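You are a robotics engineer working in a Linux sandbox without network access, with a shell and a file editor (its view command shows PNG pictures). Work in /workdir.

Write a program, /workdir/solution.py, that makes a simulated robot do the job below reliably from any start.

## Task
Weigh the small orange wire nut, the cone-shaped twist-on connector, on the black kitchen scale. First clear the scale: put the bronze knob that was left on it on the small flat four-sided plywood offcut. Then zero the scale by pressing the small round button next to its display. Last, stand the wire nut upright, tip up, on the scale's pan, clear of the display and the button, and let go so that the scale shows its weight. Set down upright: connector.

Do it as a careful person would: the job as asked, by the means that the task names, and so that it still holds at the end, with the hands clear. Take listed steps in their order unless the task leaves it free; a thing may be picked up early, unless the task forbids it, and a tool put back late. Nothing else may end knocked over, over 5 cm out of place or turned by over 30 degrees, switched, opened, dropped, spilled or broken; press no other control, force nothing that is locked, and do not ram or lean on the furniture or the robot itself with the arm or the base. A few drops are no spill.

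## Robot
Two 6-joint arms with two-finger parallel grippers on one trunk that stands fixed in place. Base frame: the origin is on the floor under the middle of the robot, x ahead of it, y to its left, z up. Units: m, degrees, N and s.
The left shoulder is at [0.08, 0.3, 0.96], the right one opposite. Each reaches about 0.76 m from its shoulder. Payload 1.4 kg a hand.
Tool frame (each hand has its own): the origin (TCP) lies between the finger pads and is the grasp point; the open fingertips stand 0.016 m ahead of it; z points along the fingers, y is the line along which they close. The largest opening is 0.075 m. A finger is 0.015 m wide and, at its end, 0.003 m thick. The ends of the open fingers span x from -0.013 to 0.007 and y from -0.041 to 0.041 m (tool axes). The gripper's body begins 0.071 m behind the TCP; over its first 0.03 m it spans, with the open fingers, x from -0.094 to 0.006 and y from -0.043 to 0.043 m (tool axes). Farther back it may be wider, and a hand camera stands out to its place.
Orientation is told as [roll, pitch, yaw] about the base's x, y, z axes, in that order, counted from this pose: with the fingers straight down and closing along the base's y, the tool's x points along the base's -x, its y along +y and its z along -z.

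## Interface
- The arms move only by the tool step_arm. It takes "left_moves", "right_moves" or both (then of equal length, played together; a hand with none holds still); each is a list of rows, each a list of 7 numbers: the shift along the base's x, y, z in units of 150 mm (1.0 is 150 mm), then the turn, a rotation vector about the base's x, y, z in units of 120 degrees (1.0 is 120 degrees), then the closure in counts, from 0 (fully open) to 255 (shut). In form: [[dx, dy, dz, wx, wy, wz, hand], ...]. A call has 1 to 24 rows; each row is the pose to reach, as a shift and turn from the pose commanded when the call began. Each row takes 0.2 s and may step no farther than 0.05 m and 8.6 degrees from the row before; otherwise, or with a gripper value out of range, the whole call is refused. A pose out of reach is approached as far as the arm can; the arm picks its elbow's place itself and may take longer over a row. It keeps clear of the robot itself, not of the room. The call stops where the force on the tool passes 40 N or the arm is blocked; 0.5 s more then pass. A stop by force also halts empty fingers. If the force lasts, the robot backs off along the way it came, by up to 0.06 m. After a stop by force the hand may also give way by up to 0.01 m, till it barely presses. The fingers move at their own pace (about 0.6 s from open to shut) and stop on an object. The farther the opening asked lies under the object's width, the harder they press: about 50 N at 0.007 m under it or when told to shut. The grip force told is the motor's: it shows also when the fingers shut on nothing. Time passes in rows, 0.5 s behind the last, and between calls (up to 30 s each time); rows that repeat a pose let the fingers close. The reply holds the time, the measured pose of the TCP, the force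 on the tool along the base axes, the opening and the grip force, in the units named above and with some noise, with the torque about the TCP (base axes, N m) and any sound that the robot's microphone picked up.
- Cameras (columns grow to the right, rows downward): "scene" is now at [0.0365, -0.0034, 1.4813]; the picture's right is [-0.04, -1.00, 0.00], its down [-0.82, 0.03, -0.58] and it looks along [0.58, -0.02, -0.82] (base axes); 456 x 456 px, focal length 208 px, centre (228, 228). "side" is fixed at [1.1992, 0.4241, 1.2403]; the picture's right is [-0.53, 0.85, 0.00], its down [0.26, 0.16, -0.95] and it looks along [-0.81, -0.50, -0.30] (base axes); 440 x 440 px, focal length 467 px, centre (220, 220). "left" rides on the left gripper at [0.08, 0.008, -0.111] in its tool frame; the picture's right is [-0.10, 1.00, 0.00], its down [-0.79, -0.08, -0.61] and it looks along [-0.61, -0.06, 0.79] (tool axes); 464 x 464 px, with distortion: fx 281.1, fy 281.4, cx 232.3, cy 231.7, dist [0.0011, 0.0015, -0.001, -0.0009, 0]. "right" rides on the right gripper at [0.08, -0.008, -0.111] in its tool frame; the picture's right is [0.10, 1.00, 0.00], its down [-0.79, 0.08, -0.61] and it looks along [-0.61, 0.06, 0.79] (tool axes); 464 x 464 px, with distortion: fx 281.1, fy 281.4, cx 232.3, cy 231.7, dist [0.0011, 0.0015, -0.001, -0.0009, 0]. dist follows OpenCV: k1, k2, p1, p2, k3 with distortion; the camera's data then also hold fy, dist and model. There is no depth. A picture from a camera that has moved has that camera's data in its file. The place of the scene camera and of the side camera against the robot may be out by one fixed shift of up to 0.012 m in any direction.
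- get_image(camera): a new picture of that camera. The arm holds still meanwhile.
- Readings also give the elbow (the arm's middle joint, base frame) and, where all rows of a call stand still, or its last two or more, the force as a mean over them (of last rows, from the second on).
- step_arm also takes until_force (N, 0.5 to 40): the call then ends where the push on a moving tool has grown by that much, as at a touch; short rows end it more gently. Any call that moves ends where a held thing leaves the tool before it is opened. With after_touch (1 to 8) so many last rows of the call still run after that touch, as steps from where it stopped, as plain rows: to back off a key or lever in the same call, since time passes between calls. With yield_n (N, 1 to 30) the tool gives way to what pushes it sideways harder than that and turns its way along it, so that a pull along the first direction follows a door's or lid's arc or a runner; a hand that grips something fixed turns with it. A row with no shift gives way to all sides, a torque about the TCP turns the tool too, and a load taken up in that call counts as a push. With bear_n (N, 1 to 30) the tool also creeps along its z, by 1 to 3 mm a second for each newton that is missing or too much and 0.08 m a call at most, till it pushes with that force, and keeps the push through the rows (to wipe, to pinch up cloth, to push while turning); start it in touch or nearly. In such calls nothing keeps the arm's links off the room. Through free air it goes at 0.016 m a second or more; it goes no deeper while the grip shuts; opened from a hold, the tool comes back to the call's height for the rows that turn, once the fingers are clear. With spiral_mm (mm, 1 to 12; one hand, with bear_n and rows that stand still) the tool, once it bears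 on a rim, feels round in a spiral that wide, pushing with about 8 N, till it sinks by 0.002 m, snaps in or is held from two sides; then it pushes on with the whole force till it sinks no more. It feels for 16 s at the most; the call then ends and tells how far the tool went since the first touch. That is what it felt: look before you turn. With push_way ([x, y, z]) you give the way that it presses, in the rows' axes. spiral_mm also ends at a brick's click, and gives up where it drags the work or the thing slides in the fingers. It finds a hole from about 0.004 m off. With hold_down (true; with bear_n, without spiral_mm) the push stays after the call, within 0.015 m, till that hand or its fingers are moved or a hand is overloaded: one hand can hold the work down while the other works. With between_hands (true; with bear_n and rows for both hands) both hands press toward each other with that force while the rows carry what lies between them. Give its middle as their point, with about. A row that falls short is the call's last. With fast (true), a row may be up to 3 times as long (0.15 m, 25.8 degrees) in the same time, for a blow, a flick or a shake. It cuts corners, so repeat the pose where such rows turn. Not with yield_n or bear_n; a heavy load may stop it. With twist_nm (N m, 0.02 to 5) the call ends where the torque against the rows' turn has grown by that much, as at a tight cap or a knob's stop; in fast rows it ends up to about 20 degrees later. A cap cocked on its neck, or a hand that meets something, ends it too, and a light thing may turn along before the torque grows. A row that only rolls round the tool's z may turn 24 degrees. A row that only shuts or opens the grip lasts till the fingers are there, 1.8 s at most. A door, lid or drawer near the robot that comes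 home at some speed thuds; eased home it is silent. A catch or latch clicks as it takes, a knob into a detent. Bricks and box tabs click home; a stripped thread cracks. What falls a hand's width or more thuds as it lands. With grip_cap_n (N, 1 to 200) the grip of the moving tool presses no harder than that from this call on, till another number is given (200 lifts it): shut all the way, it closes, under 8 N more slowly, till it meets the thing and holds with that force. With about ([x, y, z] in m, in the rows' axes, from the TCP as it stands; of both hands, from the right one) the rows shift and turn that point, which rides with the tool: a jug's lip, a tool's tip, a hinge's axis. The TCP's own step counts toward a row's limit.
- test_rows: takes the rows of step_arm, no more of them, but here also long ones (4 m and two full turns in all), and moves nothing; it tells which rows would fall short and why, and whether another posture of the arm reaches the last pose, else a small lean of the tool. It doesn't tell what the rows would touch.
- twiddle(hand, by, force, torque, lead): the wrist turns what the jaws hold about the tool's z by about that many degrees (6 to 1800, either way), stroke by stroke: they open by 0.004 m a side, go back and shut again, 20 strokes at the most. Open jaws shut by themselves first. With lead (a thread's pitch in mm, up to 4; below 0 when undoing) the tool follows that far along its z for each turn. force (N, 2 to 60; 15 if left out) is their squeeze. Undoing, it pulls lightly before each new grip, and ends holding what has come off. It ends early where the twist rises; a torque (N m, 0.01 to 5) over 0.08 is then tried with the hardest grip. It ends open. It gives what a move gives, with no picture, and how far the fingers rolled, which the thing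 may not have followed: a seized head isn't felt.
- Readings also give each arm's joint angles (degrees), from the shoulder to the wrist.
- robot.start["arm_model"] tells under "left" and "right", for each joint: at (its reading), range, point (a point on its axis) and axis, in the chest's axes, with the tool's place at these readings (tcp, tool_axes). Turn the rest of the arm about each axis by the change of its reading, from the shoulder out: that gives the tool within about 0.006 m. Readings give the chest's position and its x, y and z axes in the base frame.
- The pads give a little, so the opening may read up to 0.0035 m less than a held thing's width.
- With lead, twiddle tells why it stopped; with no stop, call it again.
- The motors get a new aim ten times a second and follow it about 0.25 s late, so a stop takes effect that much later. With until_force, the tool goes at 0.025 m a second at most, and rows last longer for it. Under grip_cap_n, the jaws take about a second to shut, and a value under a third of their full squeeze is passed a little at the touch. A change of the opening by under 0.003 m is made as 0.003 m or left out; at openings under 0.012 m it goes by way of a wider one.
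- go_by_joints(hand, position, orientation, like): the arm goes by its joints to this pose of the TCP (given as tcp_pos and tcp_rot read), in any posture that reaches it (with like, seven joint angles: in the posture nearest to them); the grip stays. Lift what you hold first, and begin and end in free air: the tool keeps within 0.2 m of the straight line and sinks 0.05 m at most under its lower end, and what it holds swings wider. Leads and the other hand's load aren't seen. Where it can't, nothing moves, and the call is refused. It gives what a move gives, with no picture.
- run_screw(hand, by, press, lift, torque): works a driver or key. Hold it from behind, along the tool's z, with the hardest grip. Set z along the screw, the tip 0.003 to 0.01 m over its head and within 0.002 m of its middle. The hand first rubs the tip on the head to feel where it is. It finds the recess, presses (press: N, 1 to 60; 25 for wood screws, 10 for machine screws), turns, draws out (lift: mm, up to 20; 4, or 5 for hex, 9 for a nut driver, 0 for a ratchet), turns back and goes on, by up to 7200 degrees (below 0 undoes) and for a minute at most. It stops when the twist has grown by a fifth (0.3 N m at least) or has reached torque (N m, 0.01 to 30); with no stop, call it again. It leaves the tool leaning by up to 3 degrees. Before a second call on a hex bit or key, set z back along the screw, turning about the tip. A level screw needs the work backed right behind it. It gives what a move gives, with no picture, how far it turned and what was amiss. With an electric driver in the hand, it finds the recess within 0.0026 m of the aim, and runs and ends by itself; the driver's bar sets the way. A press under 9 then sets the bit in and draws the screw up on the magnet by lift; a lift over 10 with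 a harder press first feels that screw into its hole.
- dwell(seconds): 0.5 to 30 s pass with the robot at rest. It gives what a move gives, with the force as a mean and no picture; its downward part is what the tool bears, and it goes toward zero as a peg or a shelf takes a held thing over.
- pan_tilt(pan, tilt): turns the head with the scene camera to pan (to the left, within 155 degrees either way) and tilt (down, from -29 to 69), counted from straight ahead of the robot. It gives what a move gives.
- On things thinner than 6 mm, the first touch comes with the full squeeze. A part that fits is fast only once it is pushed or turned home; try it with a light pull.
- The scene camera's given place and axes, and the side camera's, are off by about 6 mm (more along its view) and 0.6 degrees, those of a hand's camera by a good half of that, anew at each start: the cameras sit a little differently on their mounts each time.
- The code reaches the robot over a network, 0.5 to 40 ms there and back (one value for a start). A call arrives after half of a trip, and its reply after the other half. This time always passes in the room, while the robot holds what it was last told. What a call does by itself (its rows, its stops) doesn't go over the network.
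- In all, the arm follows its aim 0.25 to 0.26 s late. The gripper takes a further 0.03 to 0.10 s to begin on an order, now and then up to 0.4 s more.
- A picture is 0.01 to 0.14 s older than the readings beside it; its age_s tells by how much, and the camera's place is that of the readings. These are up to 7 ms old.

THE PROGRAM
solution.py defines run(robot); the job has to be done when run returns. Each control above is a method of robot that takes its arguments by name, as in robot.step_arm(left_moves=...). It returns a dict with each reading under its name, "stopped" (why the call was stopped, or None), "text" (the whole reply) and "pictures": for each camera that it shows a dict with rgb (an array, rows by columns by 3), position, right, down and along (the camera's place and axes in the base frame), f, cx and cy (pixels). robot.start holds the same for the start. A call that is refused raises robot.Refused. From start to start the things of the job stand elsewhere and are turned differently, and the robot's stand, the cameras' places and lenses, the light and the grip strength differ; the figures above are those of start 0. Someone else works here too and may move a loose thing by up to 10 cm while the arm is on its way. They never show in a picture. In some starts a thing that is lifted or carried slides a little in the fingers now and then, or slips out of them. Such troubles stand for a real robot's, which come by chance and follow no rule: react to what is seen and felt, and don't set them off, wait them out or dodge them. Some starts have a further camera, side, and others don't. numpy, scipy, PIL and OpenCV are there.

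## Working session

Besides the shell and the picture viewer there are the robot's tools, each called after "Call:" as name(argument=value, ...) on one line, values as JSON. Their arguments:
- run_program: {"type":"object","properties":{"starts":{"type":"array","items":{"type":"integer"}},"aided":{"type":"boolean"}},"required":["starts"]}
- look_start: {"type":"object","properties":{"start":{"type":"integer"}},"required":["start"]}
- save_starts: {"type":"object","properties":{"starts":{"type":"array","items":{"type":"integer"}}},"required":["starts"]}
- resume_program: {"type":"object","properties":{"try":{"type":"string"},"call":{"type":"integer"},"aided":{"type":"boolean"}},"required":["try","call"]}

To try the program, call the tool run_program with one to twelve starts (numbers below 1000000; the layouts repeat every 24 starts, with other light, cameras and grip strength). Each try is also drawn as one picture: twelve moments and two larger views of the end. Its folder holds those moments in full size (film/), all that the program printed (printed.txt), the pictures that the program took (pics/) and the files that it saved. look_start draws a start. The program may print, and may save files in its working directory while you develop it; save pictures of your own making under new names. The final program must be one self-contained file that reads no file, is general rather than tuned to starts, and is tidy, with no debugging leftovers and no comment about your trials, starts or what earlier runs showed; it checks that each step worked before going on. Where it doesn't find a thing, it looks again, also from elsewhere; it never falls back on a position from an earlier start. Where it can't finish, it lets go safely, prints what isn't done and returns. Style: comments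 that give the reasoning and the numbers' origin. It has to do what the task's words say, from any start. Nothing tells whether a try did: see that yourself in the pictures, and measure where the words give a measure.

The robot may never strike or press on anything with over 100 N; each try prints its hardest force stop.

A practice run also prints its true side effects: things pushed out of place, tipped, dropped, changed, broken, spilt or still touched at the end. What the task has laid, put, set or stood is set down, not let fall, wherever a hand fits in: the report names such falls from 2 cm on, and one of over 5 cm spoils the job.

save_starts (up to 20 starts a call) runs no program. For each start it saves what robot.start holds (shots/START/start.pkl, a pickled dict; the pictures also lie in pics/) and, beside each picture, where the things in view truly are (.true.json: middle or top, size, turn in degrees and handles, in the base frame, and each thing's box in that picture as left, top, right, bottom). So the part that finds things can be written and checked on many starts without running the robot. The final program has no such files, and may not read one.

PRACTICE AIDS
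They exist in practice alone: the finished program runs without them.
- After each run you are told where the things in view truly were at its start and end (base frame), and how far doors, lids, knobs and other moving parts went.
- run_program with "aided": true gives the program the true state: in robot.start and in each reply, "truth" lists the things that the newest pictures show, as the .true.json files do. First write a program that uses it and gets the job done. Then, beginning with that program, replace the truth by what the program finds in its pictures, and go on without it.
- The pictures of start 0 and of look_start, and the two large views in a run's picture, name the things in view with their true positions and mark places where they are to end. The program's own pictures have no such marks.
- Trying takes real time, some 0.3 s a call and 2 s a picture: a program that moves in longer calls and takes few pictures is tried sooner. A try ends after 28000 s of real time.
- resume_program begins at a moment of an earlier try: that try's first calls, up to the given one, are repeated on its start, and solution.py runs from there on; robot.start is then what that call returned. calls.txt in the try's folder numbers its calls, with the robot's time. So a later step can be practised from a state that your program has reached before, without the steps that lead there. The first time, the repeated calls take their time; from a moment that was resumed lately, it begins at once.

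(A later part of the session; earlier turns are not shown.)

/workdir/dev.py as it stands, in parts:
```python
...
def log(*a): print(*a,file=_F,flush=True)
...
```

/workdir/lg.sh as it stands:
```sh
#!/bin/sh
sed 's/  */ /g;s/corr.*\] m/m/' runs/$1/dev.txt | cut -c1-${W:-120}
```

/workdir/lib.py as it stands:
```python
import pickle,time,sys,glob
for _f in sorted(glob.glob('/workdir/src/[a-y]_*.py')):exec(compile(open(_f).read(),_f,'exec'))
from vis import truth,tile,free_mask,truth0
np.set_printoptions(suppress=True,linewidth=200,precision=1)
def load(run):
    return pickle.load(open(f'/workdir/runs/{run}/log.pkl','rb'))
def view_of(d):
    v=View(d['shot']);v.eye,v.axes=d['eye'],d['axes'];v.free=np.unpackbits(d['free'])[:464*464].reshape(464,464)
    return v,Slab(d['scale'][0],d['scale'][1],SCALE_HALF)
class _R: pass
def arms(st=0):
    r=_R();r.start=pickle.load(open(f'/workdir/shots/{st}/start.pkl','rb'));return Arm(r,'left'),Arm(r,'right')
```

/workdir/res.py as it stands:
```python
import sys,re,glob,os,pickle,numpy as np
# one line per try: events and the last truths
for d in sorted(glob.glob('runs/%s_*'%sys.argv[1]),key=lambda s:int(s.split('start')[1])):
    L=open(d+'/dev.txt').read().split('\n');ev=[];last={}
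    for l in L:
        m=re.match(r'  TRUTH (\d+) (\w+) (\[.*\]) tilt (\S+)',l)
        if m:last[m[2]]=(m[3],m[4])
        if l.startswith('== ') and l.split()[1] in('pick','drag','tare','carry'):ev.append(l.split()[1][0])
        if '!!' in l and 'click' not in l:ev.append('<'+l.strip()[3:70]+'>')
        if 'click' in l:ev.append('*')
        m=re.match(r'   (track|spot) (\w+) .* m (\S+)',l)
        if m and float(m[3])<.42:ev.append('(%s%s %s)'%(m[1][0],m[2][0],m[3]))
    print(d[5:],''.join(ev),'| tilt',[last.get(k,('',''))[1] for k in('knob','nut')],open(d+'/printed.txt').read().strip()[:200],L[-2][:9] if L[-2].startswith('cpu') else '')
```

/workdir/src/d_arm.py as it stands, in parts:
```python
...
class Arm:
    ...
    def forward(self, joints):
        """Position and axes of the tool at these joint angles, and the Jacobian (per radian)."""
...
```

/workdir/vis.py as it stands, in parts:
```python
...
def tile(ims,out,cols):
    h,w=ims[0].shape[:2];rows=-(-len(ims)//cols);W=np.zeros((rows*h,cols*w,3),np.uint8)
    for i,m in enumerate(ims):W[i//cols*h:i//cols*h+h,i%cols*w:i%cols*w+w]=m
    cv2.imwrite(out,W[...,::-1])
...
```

Call:
run_program(starts=[257,70,71,72,77])

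```text
start 257: the program ran to its end; ended at 312 s after 173 calls; force stops 0; side effects: none; picture: runs/021_start257/film.png
truly, at the start (base frame, m): bronze cabinet knob middle [0.765, 0.023, 0.911], turned 77.0 degrees; plywood offcut middle [0.63, -0.139, 0.889], turned 123.0 degrees; kitchen scale tare button middle [0.614, -0.005, 0.899], slid to -0.0 (shut 0.0, open 0.002); wire connector middle [0.794, 0.314, 0.892], turned -121.0 degrees; kitchen scale pan top [0.718, 0.05, 0.898], turned -90.0 degrees; shelf support clip middle [0.71, 0.31, 0.886], turned 90.0 degrees; kitchen scale middle [0.7, 0.05, 0.889], turned -90.0 degrees; cedar shim middle [0.76, -0.53, 0.883], turned 88.0 degrees
truly, at the end (base frame, m): bronze cabinet knob middle [0.634, -0.136, 0.911], turned 62.0 degrees; plywood offcut middle [0.63, -0.139, 0.889], turned 124.0 degrees; kitchen scale tare button middle [0.614, -0.005, 0.899], slid to -0.0 (shut 0.0, open 0.002); wire connector middle [0.704, 0.062, 0.91], turned -145.0 degrees; kitchen scale pan top [0.718, 0.05, 0.898], turned -90.0 degrees; shelf support clip middle [0.71, 0.31, 0.886], turned 90.0 degrees; vise crank handle middle [0.451, -0.83, 0.959], turned to 0.0 degrees (shut 0.0, open 2880.0); cedar shim middle [0.76, -0.53, 0.883], turned 88.0 degrees; vise sliding jaw middle [0.567, -0.83, 0.96], slid to 0.0 (shut 0.0, open 0.048); cedar shim middle [0.81, -0.53, 0.883], turned 93.0 degrees
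truly, parts that move: kitchen scale tare button slides from 0 (shut) to 2 (open) mm: -0 at the start, -0 to 1.4 on the way, -0 at the end; vise crank handle turns from 0 (shut) to 2880 (open) degrees: 0 at the start, 0 to 0 on the way, 0 at the end; vise sliding jaw slides from 0 (shut) to 48 (open) mm: 0 at the start, 0 to 0 on the way, 0 at the end; first hinge screw slides from 0 (shut) to 14 (open) mm: 0 at the start, 0 to 0 on the way, 0 at the end; second hinge screw slides from 0 (shut) to 14 (open) mm: 0 at the start, 0 to 0 on the way, 0 at the end; third hinge screw slides from 0 (shut) to 14 (open) mm: 0 at the start, 0 to 0 on the way, 0 at the end; fourth hinge screw slides from 0 (shut) to 14 (open) mm: 14 at the start, 14 to 14 on the way, 14 at the end; first dowel slides from 0 (shut) to 16 (open) mm: 0 at the start, 0 to 0 on the way, 0 at the end
Trying to put the knob on the offcut: the knob is no longer where it was seen.
Trying to put the knob on the offcut: the right arm was stopped: stopped in row 3 (right hand): the held thing left the tool; the commanded pose is now the measured one.

start 70: the program ran to its end; ended at 120 s after 75 calls; force stops 0; side effects: none; picture: runs/021_start70/film.png
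truly, at the start (base frame, m): bronze cabinet knob middle [0.638, -0.008, 0.911], turned -132.0 degrees; plywood offcut middle [0.609, -0.262, 0.889], turned 9.0 degrees; kitchen scale tare button middle [0.564, -0.055, 0.899], slid to -0.0 (shut 0.0, open 0.002); wire connector middle [0.642, 0.186, 0.892], turned -27.0 degrees; kitchen scale pan top [0.668, 0.0, 0.898], turned -90.0 degrees; shelf support clip middle [0.66, 0.26, 0.886], turned 90.0 degrees; kitchen scale middle [0.65, 0.0, 0.889], turned -90.0 degrees; cedar shim middle [0.71, -0.58, 0.883], turned 88.0 degrees; cedar shim middle [0.76, -0.58, 0.883], turned 93.0 degrees
truly, at the end (base frame, m): bronze cabinet knob middle [0.603, -0.264, 0.911], turned -158.0 degrees; plywood offcut middle [0.609, -0.262, 0.889], turned 9.0 degrees; kitchen scale tare button middle [0.564, -0.055, 0.899], slid to -0.0 (shut 0.0, open 0.002); wire connector middle [0.634, 0.016, 0.91], turned -42.0 degrees; kitchen scale pan top [0.668, 0.0, 0.898], turned -90.0 degrees; cedar shim middle [0.71, -0.58, 0.883], turned 88.0 degrees; shelf support clip middle [0.66, 0.26, 0.886], turned 90.0 degrees; cedar shim middle [0.76, -0.58, 0.883], turned 93.0 degrees; flat marking pencil middle [0.77, 0.632, 0.883], turned 98.0 degrees; vise sliding jaw middle [0.517, -0.88, 0.96], slid to 0.0 (shut 0.0, open 0.048)
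truly, parts that move: kitchen scale tare button slides from 0 (shut) to 2 (open) mm: -0 at the start, -0 to 1.4 on the way, -0 at the end; vise crank handle turns from 0 (shut) to 2880 (open) degrees: 0 at the start, 0 to 0 on the way, 0 at the end; vise sliding jaw slides from 0 (shut) to 48 (open) mm: 0 at the start, 0 to 0 on the way, 0 at the end; first hinge screw slides from 0 (shut) to 14 (open) mm: 0 at the start, 0 to 0 on the way, 0 at the end; second hinge screw slides from 0 (shut) to 14 (open) mm: 0 at the start, 0 to 0 on the way, 0 at the end; third hinge screw slides from 0 (shut) to 14 (open) mm: 0 at the start, 0 to 0 on the way, 0 at the end; fourth hinge screw slides from 0 (shut) to 14 (open) mm: 14 at the start, 14 to 14 on the way, 14 at the end

start 71: the program ran to its end; ended at 129 s after 79 calls; force stops 0; side effects: none; picture: runs/021_start71/film.png
truly, at the start (base frame, m): bronze cabinet knob middle [0.668, -0.034, 0.911], turned 145.0 degrees; plywood offcut middle [0.519, -0.236, 0.889], turned 10.0 degrees; kitchen scale tare button middle [0.564, -0.055, 0.899], slid to -0.0 (shut 0.0, open 0.002); wire connector middle [0.614, 0.158, 0.892], turned 141.0 degrees; kitchen scale pan top [0.668, 0.0, 0.898], turned -90.0 degrees; shelf support clip middle [0.66, 0.26, 0.886], turned 90.0 degrees; kitchen scale middle [0.65, 0.0, 0.889], turned -90.0 degrees; cedar shim middle [0.71, -0.58, 0.883], turned 88.0 degrees; cedar shim middle [0.76, -0.58, 0.883], turned 93.0 degrees
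truly, at the end (base frame, m): bronze cabinet knob middle [0.519, -0.239, 0.911], turned 129.0 degrees; plywood offcut middle [0.519, -0.236, 0.889], turned 11.0 degrees; kitchen scale tare button middle [0.564, -0.055, 0.899], slid to -0.0 (shut 0.0, open 0.002); wire connector middle [0.637, 0.015, 0.91], turned 129.0 degrees; kitchen scale pan top [0.668, 0.0, 0.898], turned -90.0 degrees; cedar shim middle [0.71, -0.58, 0.883], turned 88.0 degrees; shelf support clip middle [0.66, 0.26, 0.886], turned 90.0 degrees; cedar shim middle [0.76, -0.58, 0.883], turned 93.0 degrees; flat marking pencil middle [0.77, 0.632, 0.883], turned 98.0 degrees; vise sliding jaw middle [0.517, -0.88, 0.96], slid to 0.0 (shut 0.0, open 0.048); marking awl middle [0.824, 0.61, 0.894], turned 94.0 degrees
truly, parts that move: kitchen scale tare button slides from 0 (shut) to 2 (open) mm: -0 at the start, -0 to 1.5 on the way, -0 at the end; vise crank handle turns from 0 (shut) to 2880 (open) degrees: 0 at the start, 0 to 0 on the way, 0 at the end; vise sliding jaw slides from 0 (shut) to 48 (open) mm: 0 at the start, 0 to 0 on the way, 0 at the end; first hinge screw slides from 0 (shut) to 14 (open) mm: 0 at the start, 0 to 0 on the way, 0 at the end; second hinge screw slides from 0 (shut) to 14 (open) mm: 0 at the start, 0 to 0 on the way, 0 at the end; third hinge screw slides from 0 (shut) to 14 (open) mm: 0 at the start, 0 to 0 on the way, 0 at the end; fourth hinge screw slides from 0 (shut) to 14 (open) mm: 14 at the start, 14 to 14 on the way, 14 at the end

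start 72: the program ran to its end; ended at 139 s after 93 calls; force stops 0; side effects: none; picture: runs/021_start72/film.png
truly, at the start (base frame, m): bronze cabinet knob middle [0.658, 0.044, 0.911], turned 164.0 degrees; plywood offcut middle [0.658, -0.272, 0.889], turned 1.0 degrees; kitchen scale tare button middle [0.564, -0.055, 0.899], slid to -0.0 (shut 0.0, open 0.002); wire connector middle [0.701, 0.257, 0.892], turned 124.0 degrees; kitchen scale pan top [0.668, 0.0, 0.898], turned -90.0 degrees; shelf support clip middle [0.66, 0.26, 0.886], turned 90.0 degrees; kitchen scale middle [0.65, 0.0, 0.889], turned -90.0 degrees; cedar shim middle [0.71, -0.58, 0.883], turned 88.0 degrees; third hinge screw middle [0.83, 0.356, 0.912], slid to 0.0 (shut 0.0, open 0.014); cedar shim middle [0.76, -0.58, 0.883], turned 93.0 degrees
truly, at the end (base frame, m): bronze cabinet knob middle [0.656, -0.273, 0.911], turned 137.0 degrees; plywood offcut middle [0.658, -0.272, 0.889], turned 1.0 degrees; kitchen scale tare button middle [0.564, -0.055, 0.899], slid to -0.0 (shut 0.0, open 0.002); wire connector middle [0.653, 0.015, 0.91], turned 102.0 degrees; kitchen scale pan top [0.668, 0.0, 0.898], turned -90.0 degrees; cedar shim middle [0.71, -0.58, 0.883], turned 88.0 degrees; shelf support clip middle [0.66, 0.26, 0.886], turned 90.0 degrees; cedar shim middle [0.76, -0.58, 0.883], turned 93.0 degrees; flat marking pencil middle [0.77, 0.632, 0.883], turned 98.0 degrees; marking awl middle [0.824, 0.61, 0.894], turned 94.0 degrees; vise sliding jaw middle [0.517, -0.88, 0.96], slid to 0.0 (shut 0.0, open 0.048); third hinge screw middle [0.83, 0.356, 0.912], slid to 0.0 (shut 0.0, open 0.014)
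truly, parts that move: kitchen scale tare button slides from 0 (shut) to 2 (open) mm: -0 at the start, -0 to 2 on the way, -0 at the end; third hinge screw slides from 0 (shut) to 14 (open) mm: 0 at the start, 0 to 0 on the way, 0 at the end; vise sliding jaw slides from 0 (shut) to 48 (open) mm: 0 at the start, 0 to 0 on the way, 0 at the end; first hinge screw slides from 0 (shut) to 14 (open) mm: 0 at the start, 0 to 0 on the way, 0 at the end; second hinge screw slides from 0 (shut) to 14 (open) mm: 0 at the start, 0 to 0 on the way, 0 at the end; fourth hinge screw slides from 0 (shut) to 14 (open) mm: 14 at the start, 14 to 14 on the way, 14 at the end; first dowel slides from 0 (shut) to 16 (open) mm: 0 at the start, 0 to 0 on the way, 0 at the end

start 77: the program ran to its end; ended at 187 s after 108 calls; force stops 0; side effects: none; picture: runs/021_start77/film.png
truly, at the start (base frame, m): bronze cabinet knob middle [0.739, 0.043, 0.911], turned 82.0 degrees; plywood offcut middle [0.516, -0.138, 0.889], turned 63.0 degrees; kitchen scale tare button middle [0.564, -0.005, 0.899], slid to -0.0 (shut 0.0, open 0.002); wire connector middle [0.724, 0.332, 0.892], turned -50.0 degrees; kitchen scale pan top [0.668, 0.05, 0.898], turned -90.0 degrees; shelf support clip middle [0.66, 0.31, 0.886], turned 90.0 degrees; kitchen scale middle [0.65, 0.05, 0.889], turned -90.0 degrees; cedar shim middle [0.71, -0.53, 0.883], turned 88.0 degrees; cedar shim middle [0.76, -0.53, 0.883], turned 93.0 degrees; second hinge screw middle [0.83, 0.214, 0.912], slid to 0.0 (shut 0.0, open 0.014)
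truly, at the end (base frame, m): bronze cabinet knob middle [0.521, -0.138, 0.911], turned 74.0 degrees; plywood offcut middle [0.516, -0.138, 0.889], turned 63.0 degrees; kitchen scale tare button middle [0.564, -0.005, 0.899], slid to -0.0 (shut 0.0, open 0.002); wire connector middle [0.667, 0.049, 0.91], turned -70.0 degrees; kitchen scale pan top [0.668, 0.05, 0.898], turned -90.0 degrees; shelf support clip middle [0.66, 0.31, 0.886], turned 90.0 degrees; cedar shim middle [0.71, -0.53, 0.883], turned 88.0 degrees; cedar shim middle [0.76, -0.53, 0.883], turned 93.0 degrees; vise sliding jaw middle [0.517, -0.83, 0.96], slid to 0.0 (shut 0.0, open 0.048); flat marking pencil middle [0.77, 0.682, 0.883], turned 98.0 degrees
truly, parts that move: kitchen scale tare button slides from 0 (shut) to 2 (open) mm: -0 at the start, -0 to 1.5 on the way, -0 at the end; second hinge screw slides from 0 (shut) to 14 (open) mm: 0 at the start, 0 to 0 on the way, 0 at the end; vise sliding jaw slides from 0 (shut) to 48 (open) mm: 0 at the start, 0 to 0 on the way, 0 at the end; first hinge screw slides from 0 (shut) to 14 (open) mm: 0 at the start, 0 to 0 on the way, 0 at the end; third hinge screw slides from 0 (shut) to 14 (open) mm: 0 at the start, 0 to 0 on the way, 0 at the end; fourth hinge screw slides from 0 (shut) to 14 (open) mm: 14 at the start, 14 to 14 on the way, 14 at the end; first dowel slides from 0 (shut) to 16 (open) mm: 0 at the start, 0 to 0 on the way, 0 at the end
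```

```bash
cd /workdir && python res.py 021; W=150 ./lg.sh 021_start257 | head -120
```

```text
021_start70 pct*pc | tilt ['', '']  cpu 12.52
021_start71 pct*pc | tilt ['', '']  cpu 11.96
021_start72 pc(tk 0.41)t*pc | tilt ['', '']  cpu 12.84
021_start77 pdct*pc | tilt ['', '']  cpu 17.16
021_start257 (sk 0.35)pd(tk 0.18)pdc<call 66 step_arm stopped in row 3 (right hand): the held thing left>pct*pdc | tilt ['', ''] Trying to put the knob on the offcut: the knob is no longer where it was seen.
Trying to put the knob on the offcut: the right arm was stopped: stopped in row 3 (right hand): the held thing left the t cpu 36.73
== survey [705.9 53.3 890.8] 0.0
== clear_scale 
look 8 r tcp [ 545.3 -36.8 1009.4] m 0.71 n 166 gap 74.9
look 10 r tcp [ 517.2 -171.9 1014.7] m 0.72 n 152 gap 74.9
 offcut [ 634.5 -139. 891.1] yaw 123.1 m 0.74 
look 12 r tcp [ 549.8 -34.1 1015.8] m 0.72 n 166 gap 74.9
 spot knob [758.9 20.7 890.8] m 0.35 
look 14 r tcp [ 554.4 -90.2 1011.2] m 0.69 n 162 gap 74.9
 spot knob [774.5 26.3 890.2] m 0.50 
== pick 
== plan right None
== drag 
look 17 l tcp [ 565.9 117. 1003.4] m 0.75 n 165 gap 74.9
reach 20 l [756.6 33.2 963. ] err [ 0 0 -3] elbow 43 Fz 0.1 gap 0.0
look 21 l tcp [756.8 35.7 959.6] m 0.80 n 36 gap 0.0
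 track knob [766.1 17.3 896.3] m 0.18 
== survey [706.1 53.6 890.7] -0.0
== clear_scale 
look 28 r tcp [ 548.5 -34.3 1010.7] m 0.70 n 166 gap 74.9
look 30 r tcp [ 512.7 -170.7 1016.6] m 0.66 n 152 gap 74.9
 offcut [ 634.5 -138.4 891.1] yaw 123.2 m 0.75 
look 32 r tcp [ 547.7 -32.9 1013.8] m 0.70 n 166 gap 74.9
 spot knob [743.8 101.4 891.4] m 0.51 
== pick 
== plan right None
== drag 
look 35 l tcp [ 566.9 118.6 1003.5] m 0.75 n 157 gap 0.0
reach 38 l [725.7 106.7 964.9] err [-2 0 -1] elbow 64 Fz 0.0 gap 0.0
look 39 l tcp [725. 104.3 963.4] m 0.77 n 65 gap 0.0
 track knob [740.1 102.8 892.4] m 0.60 
reach 41 l [733.5 104.8 935.9] err [-1 1 -3] [ 0 0 -2] elbow 64 Fz 1.2 gap 0.0
look 42 l tcp [733.2 106. 933.8] m 0.54 n 41 gap 0.0
 track knob [740.2 102.6 892.1] m 0.60 
reach 44 l [736.7 103.6 918.6] err [ 1 1 10] [ 2 -2 10] elbow 63 Fz 1.1 gap 0.0
move 46 l [677.5 22.7 928.7] pitch 68 beta 63 err [4 1 2] F [5.3, -3.1, 0.2]
look 49 l tcp [ 562.8 71.5 1016.8] m 0.73 n 166 gap 0.0
 spot knob [690.6 27.9 890.7] m 0.62 
look 52 r tcp [ 549. -32.5 1014.8] m 0.71 n 166 gap 74.9
look 54 r tcp [ 529.7 -53.7 1011.3] m 0.72 n 165 gap 74.9
 spot knob [690.7 27.7 890.5] m 0.45 
== plan right (array([-4.7, -2.4, 26.8]), 'pitch 62 beta 0', 0.04)
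reach 56 r [672.5 18.2 955.3] err [-1 -1 1] elbow 40 Fz 0.2 gap 40.2
look 57 r tcp [674.3 18.9 952.1] m 0.63 n 119 gap 40.2
 track knob [693.9 29. 890. ] m 0.59 
reach 58 r [685. 24.4 928.8] err [-2 -1 -2] elbow 35 Fz -1.0 gap 40.2
look 59 r tcp [683.3 21.1 926.2] m 0.52 n 117 gap 40.2
 track knob [693.1 27.9 890.6] m 0.47 
reach 62 r [688.4 25.5 917.4] err [2 3 2] [ 1 -1 -6] [-1 2 3] elbow 33 Fz -0.3 gap 40.2
look 63 r tcp [687.1 27.1 921.4] m 0.33 n 89 gap 40.2
 track knob [691.3 29.5 892.9] m 0.52 
== place right pitch 62 beta 0 [ 634.5 -138.4 891.1]
== carry 
 !! call 66 step_arm stopped in row 3 (right hand): the held thing left the tool; the commanded pose is now the measured one ['stopped in row 3 (right
== release 
== survey [705.1 52.7 891.6] 0.0
== clear_scale 
look 75 r tcp [ 543.5 -36.2 1013.2] m 0.70 n 163 gap 33.9
look 77 r tcp [ 515.2 -172.9 1015. ] m 0.72 n 155 gap 33.9
 offcut [ 634.4 -139.1 891.5] yaw 123.4 m 0.74 
look 79 r tcp [ 548.6 -35.4 1014.2] m 0.69 n 166 gap 33.9
 spot knob [681. 26.3 892.3] m 0.56 
== pick 
== plan right (array([-4.7, -2.5, 26.8]), 'pitch 62 beta 0', 0.04)
reach 81 r [662.8 16.7 957.2] err [ 0 0 -2] elbow 45 Fz -0.3 gap 40.2
look 82 r tcp [664.2 21.1 950.6] m 0.63 n 139 gap 40.2
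 track knob [685.2 27.9 890.9] m 0.56 
reach 83 r [676.3 23.2 929.7] err [1 0 0] elbow 40 Fz 0.1 gap 40.2
look 84 r tcp [676.8 22.5 929.2] m 0.54 n 124 gap 40.2
 track knob [685.2 27.4 891.3] m 0.46 
reach 86 r [680.6 24.9 918.2] err [3 1 5] [0 1 0] elbow 40 Fz 0.4 gap 40.2
look 87 r tcp [680.1 25.6 919.2] m 0.37 n 97 gap 40.2
 track knob [683.7 29.1 893.3] m 0.56 
== place right pitch 60 beta 0 [ 634.4 -139.1 891.5]
== carry 
reach 91 r [676.9 23.2 931.5] err [ 0 1 -9] [-1 -3 -5] [2 2 1] elbow 40 Fz -0.2 gap 16.4
look 92 r tcp [679.2 23. 931.3] m 0.59 n 120 gap 16.4
 track knob [682.1 25.6 903.7] m 0.55 
reach 95 r [ 626.5 -141.3 933.3] err [-3 -1 -7] [-2 -2 -6] [-2 1 -2] elbow 90 Fz -3.2 gap 16.4
look 96 r tcp [ 624.4 -140.5 932.9] m 0.42 n 46 gap 16.4
 track knob [ 625.4 -139.8 905.6] m 0.51 
 offcut [ 638.2 -135.9 891.4] yaw 123.3 m 0.61 
reach 98 r [ 636.9 -136.2 922.7] err [-3 0 -4] [0 0 1] elbow 87 Fz -0.4 gap 16.4
reach 100 r [ 636.9 -136.2 915.7] err [1 0 2] [1 1 2] elbow 88 Fz 1.4 gap 16.4
== release 
look 104 r tcp [ 516.4 -170.1 1018.8] m 0.71 n 157 gap 34.3
 offcut [ 636.2 -137.5 889.9] yaw 123.6 m 0.70 
 spot knob [ 641.8 -134.5 888.6] m 0.67 
== tare 
look 106 r tcp [ 545.9 -31.9 1018.2] m 0.72 n 166 gap 34.3
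move 108 r [602.7 -11.1 940.8] pitch 46 beta 0 err [-2 1 2] F [-2.6, -1.3, 0.6]
look 109 r tcp [599.7 -7.2 941. ] m 0.74 n 130 gap 0.0
reach 111 r [613.3 -5.5 922.8] err [-1 -1 -3] [2 1 0] elbow 46 Fz 0.4 gap 0.0
look 112 r tcp [615.2 -4.5 921.1] m 0.71 n 127 gap 0.0
reach 114 r [613.3 -5.5 922.8] err [-1 1 -2] [-1 -1 -1] elbow 45 Fz -0.7 gap 0.0
move 115 r [613.3 -5.5 908.8] pitch 46 beta 0 err [2 1 2] F [5.0, 2.6, 0.0]
 !! call 116 step_arm None ['heard: click']
== weigh 
look 120 l tcp [ 566.8 119.4 1006.7] m 0.75 n 158 gap 0.0
look 122 l tcp [ 624.2 316.1 1002.7] m 0.77 n 40 gap 0.0
 spot nut [802. 322.1 873.9] m 0.48 
== pick 
== plan left None
== drag 
reach 125 l [783. 321.5 945.3] err [ 3 -1 5] elbow 52 Fz -0.3 gap 0.0
look 126 l tcp [786.1 320.6 950.5] m 0.00 n 0 gap 0.0
 track nut [798.9 317.9 875. ] m 0.49 
reach 129 l [792. 317.7 916.3] err [1 0 4] [3 0 8] [ 0 1 -2] elbow 51 Fz -1.3 gap 0.0
look 130 l tcp [791.9 318.3 914.7] m 0.00 n 0 gap 0.0
 track nut [798.9 313.6 876.5] m 0.59 
reach 131 l [792. 313.4 917.9] err [-1 1 -1] elbow 50 Fz -1.5 gap 0.0
look 132 l tcp [791.3 314.4 916.6] m 0.00 n 0 gap 0.0
 track nut [800.9 312.4 875.9] m 0.49 
reach 134 l [793.9 312.2 917.3] err [ 1 -2 9] [ 1 0 -2] elbow 48 Fz 0.4 gap 0.0
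look 135 l tcp [795.1 312. 915.7] m 0.00 n 0 gap 0.0
 track nut [800.2 316.9 874.7] m 0.50 
reach 137 l [796.5 316.8 899.1] err [3 0 9] [ 4 -1 9] elbow 46 Fz 2.0 gap 0.0
move 138 l [751.6 314.8 908.5] pitch 70 beta 65 err [5 0 1] F [6.8, -0.1, -0.6]
look 141 l tcp [ 629.9 313.4 1001.6] m 0.78 n 39 gap 0.0
 spot nut [760.8 324.4 873.4] m 0.55 
== plan left (array([-5. , -0.2, 27.4]), 'pitch 56 beta 0', 0.034)
```

View /workdir/runs/021_start257/film.png

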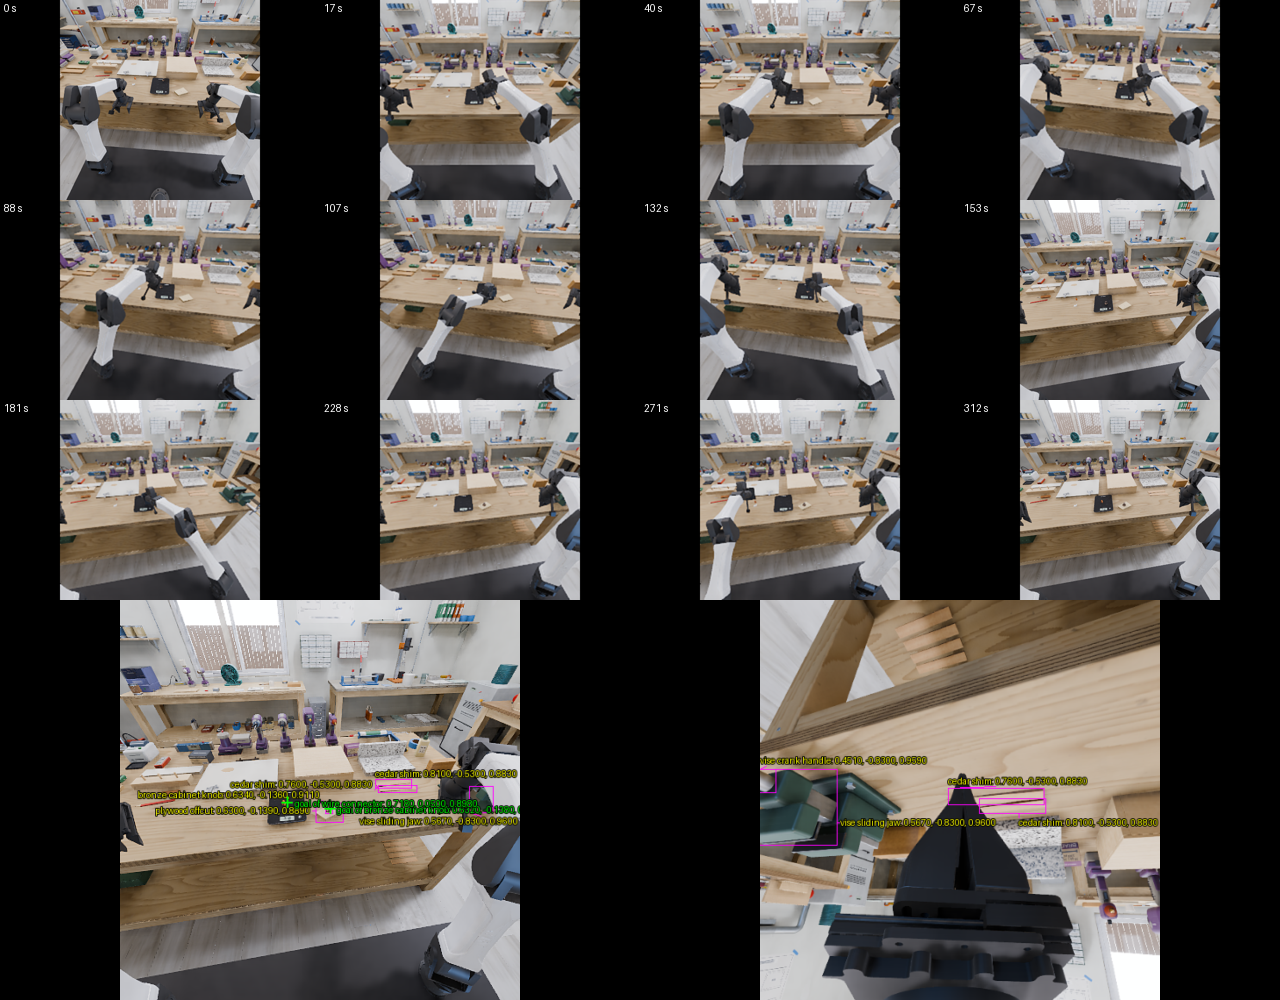

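```bash
cd /workdir && python - <<'E'
from lib import *
J=pickle.load(open('runs/021_start257/joints.pkl','rb'))
L,R=arms(17)
for j in J:
    if 60<=j['n']<=72 or 84<=j['n']<=91:print(j['n'],j['side'],len(j['path']),'gap %.1f'%(j['gap']*1e3),R.forward(j['q'])[0]*1e3,j['F'],j['t'])
D=load('021_start257')
ims=[d['shot']['rgb'][60:360,82:382] for d in D if d['n'] in(59,63,87,92)]
ims=[cv2.resize(np.ascontiguousarray(i[::-1,::-1]),None,fx=1.7,fy=1.7,interpolation=cv2.INTER_CUBIC) for i in ims]
tile(ims,'v/m.png',2)
E
sed -n 60,72p runs/021_start257/calls.txt | cut -c1-200
```

```text
60 right 4 gap 40.2 [689.2  31.1 928.9] [-7.2, -4.1, -0.2] 135.4
61 right 3 gap 40.2 [688.3  26.7 920.6] [-2.0, -0.6, -0.4] 136.5
62 right 3 gap 40.2 [686.   29.5 930. ] [8.1, 3.8, -0.3] 137.6
64 right 4 gap 16.8 [686.1  27.3 929.6] [-8.9, -4.2, 0.7] 139.2
65 right 4 gap 16.8 [679.8  25.9 932.1] [7.1, 2.3, -0.3] 140.6
68 right 4 gap 33.9 [680.8  26.1 944.4] [-3.7, -2.4, -0.8] 144.0
69 right 7 gap 33.9 [666.1  17.3 982.7] [7.1, 4.5, 1.2] 146.0
71 right 18 gap 33.9 [ 425.2 -472.6 1057. ] [-3.6, 2.1, -3.6] 152.0
85 right 4 gap 40.2 [682.8  27.5 931.6] [-4.3, -1.0, 0.1] 178.6
86 right 3 gap 40.2 [680.   27.5 926.9] [4.6, 1.9, 0.4] 179.7
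88 right 4 gap 16.8 [680.7  27.2 928. ] [3.2, 2.2, 2.7] 181.2
89 right 4 gap 16.4 [676.6  26.6 930. ] [15.6, 8.4, -1.1] 182.5
90 right 3 gap 16.4 [675.4  22.4 934.5] [7.8, 3.7, 0.2] 183.6
91 right 3 gap 16.4 [678.4  26.8 939.8] [-5.3, -2.9, -0.2] 184.7
60 135.4 s step_arm
61 136.5 s step_arm
62 137.6 s step_arm
63 137.6 s get_image
64 139.2 s step_arm
65 140.6 s step_arm
66 142.0 s step_arm
67 142.7 s go_by_joints
68 144.0 s step_arm
69 146.0 s step_arm
70 151.3 s step_arm
71 152.0 s step_arm
72 153.2 s pan_tilt
```

View /workdir/v/m.png

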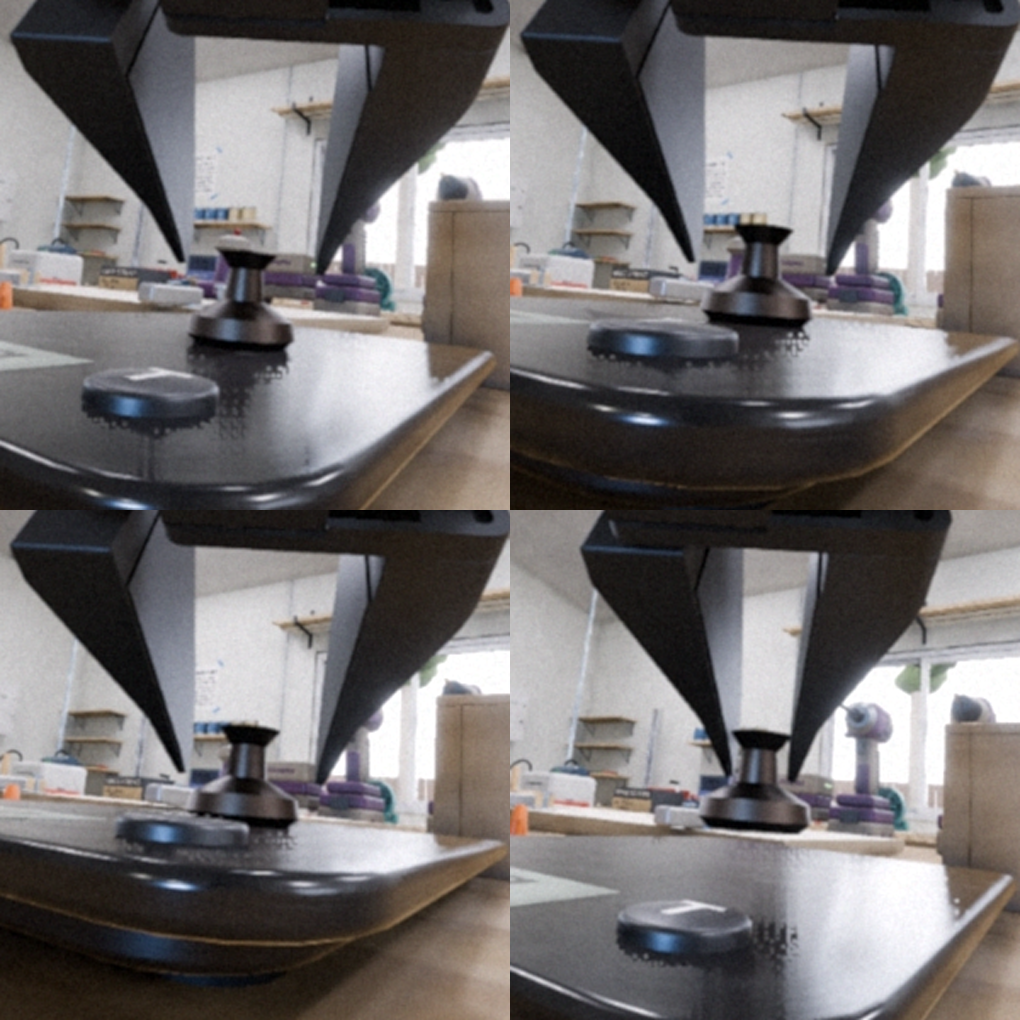

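```bash
cd /workdir && cat t39.py; cat > t44.py <<'E'
from lib import *
import re
rows=[]
for f in sorted(glob.glob('runs/0[12]*/log.pkl')):
    run=f.split('/')[1]
    if int(run[:3])<19:continue
    D=load(run);J=pickle.load(open(f.replace('log','joints'),'rb'))
    plans=[l for l in open(f.replace('log.pkl','dev.txt')) if l.startswith('== plan') and 'None' not in l]
    for j,k in zip(J,J[1:]):
        pass
    grips=[j for i,j in enumerate(J) if i and J[i-1]['gap']>.02 and .004<j['gap']<.02]
    for g in grips:
        before=[d for d in D if d['n']<g['n'] and d['fits']][-1]
        after=[d for d in D if d['n']>g['n'] and d['fits']][:1]
        out=[]
        for d in [before]+after:
            kind,name,foot,axis,m=d['fits'][-1];p,a=d['tool']
            top=(foot+axis*(.027 if name=='knob' else .025)-p)@a*1e3
            out.append((kind,top))
        name=before['fits'][-1][1]
        rows.append((name,out[0][1][0],run,g['n'],np.degrees(np.arccos(-before['tool'][1][2,2])),g['gap']*1e3,out[0][1],out[1][1] if len(out)>1 and out[1][0]=='track' else None))
for name in('knob','nut'):
    print(name)
    for r in sorted([r for r in rows if r[0]==name],key=lambda r:-r[1])[:12]:print(' ',r[2],r[3],'pitch %.0f gap %.1f'%r[4:6],'top in tool before',r[6],'after',r[7])
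E
python t44.py
```

```text
from lib import *
for f in sorted(glob.glob('runs/01[1-9]*/log.pkl')+glob.glob('runs/02*/log.pkl')):
    run=f.split('/')[1]
    if len(sys.argv)>1 and run<sys.argv[1]:continue
    prev=None;out=[]
    for d in load(run):
        tr=[x for x in d['fits'] if x[0]=='track']
        if not tr:continue
        _,name,foot,axis,m=tr[0];p,a=d['tool'];th=THE_KNOB if name=='knob' else THE_NUT
        if d['gap']>.022 or d['gap']<.004:prev=((foot-p)@a,UP@a);continue
        v,_=view_of(d);ax=a@unit(prev[1]*[1,0,1]);f0=p+a@(prev[0]*[1,0,1])
        f1,m=track_turned(v,th.profile,ax,f0,.016,th.cue(v))
        out.append('%s%d %+.0f(%.2f g%.0f)'%(name[0],d['n'],(f1-f0)@ax*1e3,m,d['gap']*1e3))
    if out:print(run[:3],run[9:],*out)
knob
  021_start257 64 pitch 62 gap 16.8 top in tool before [-0.9  0.2  5. ] after None
  019_start54 36 pitch 48 gap 16.2 top in tool before [-1.2  0.6  5.7] after [-3.5  0.5  3.7]
  021_start71 25 pitch 54 gap 17.2 top in tool before [-1.4  1.   5.1] after [-0.6  0.4  5.7]
  019_start52 21 pitch 48 gap 16.2 top in tool before [-1.4 -0.6  4.2] after [0.3 0.5 3.8]
  021_start70 27 pitch 48 gap 15.8 top in tool before [-1.7 -0.2  3. ] after [-2.3  0.6 -0.4]
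  020_start59 68 pitch 50 gap 16.8 top in tool before [-1.7 -0.1  5.3] after [-1.7  0.1  6.4]
  021_start72 32 pitch 58 gap 16.7 top in tool before [-1.8 -0.1  4.7] after [-5.5  4.1  1.1]
  019_start233 39 pitch 62 gap 16.3 top in tool before [-1.9 -0.1  4. ] after [-0.4  0.7  4. ]
  020_start61 26 pitch 56 gap 16.8 top in tool before [-2.1  1.   4.8] after [-1.9  0.5  2.9]
  019_start57 20 pitch 56 gap 15.9 top in tool before [-2.2 -1.9  2.2] after [0.8 1.1 2.3]
  020_start66 26 pitch 56 gap 16.4 top in tool before [-2.3 -0.7  3.3] after [-4.9 -2.2  1.8]
  019_start51 27 pitch 50 gap 16.1 top in tool before [-2.4  1.8  3.8] after [-3.9  0.4  1.7]
nut
  020_start64 71 pitch 56 gap 12.0 top in tool before [1.2 0.2 6.8] after [-1.5 -0.4  5.6]
  019_start57 69 pitch 48 gap 10.1 top in tool before [ 0.3 -0.5  7. ] after [-1.7 -0.5  5.7]
  021_start257 159 pitch 56 gap 10.1 top in tool before [-1.2  0.6  4.1] after [ 0.7 -2.3  3.6]
  019_start49 63 pitch 48 gap 10.1 top in tool before [-1.6  1.2  3.3] after [-3.  -0.6  3. ]
  020_start62 63 pitch 52 gap 10.9 top in tool before [-1.7 -0.9  3.8] after [-4.6 -0.   2.6]
  019_start209 142 pitch 56 gap 8.2 top in tool before [-1.8 -0.6  4.7] after [ 4.7 -1.4  5.6]
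  020_start69 89 pitch 48 gap 14.1 top in tool before [-2.  -0.2  3.2] after [-3.1 -0.4  3.4]
  019_start56 82 pitch 50 gap 8.0 top in tool before [-2.1  0.1  3.5] after [3.3 1.9 5.4]
  020_start63 73 pitch 48 gap 13.7 top in tool before [-2.9 -0.1  2.2] after [-4.4 -0.3  2.3]
  020_start68 76 pitch 48 gap 10.9 top in tool before [-3.  -0.4  0.7] after [-3.2 -0.3  0.8]
  021_start70 62 pitch 48 gap 14.0 top in tool before [-3.4  0.3  3.6] after [-3.6 -0.5  2.6]
  019_start51 73 pitch 56 gap 10.1 top in tool before [-3.5  0.7  3.3] after [-2.2 -0.5  3.4]
```

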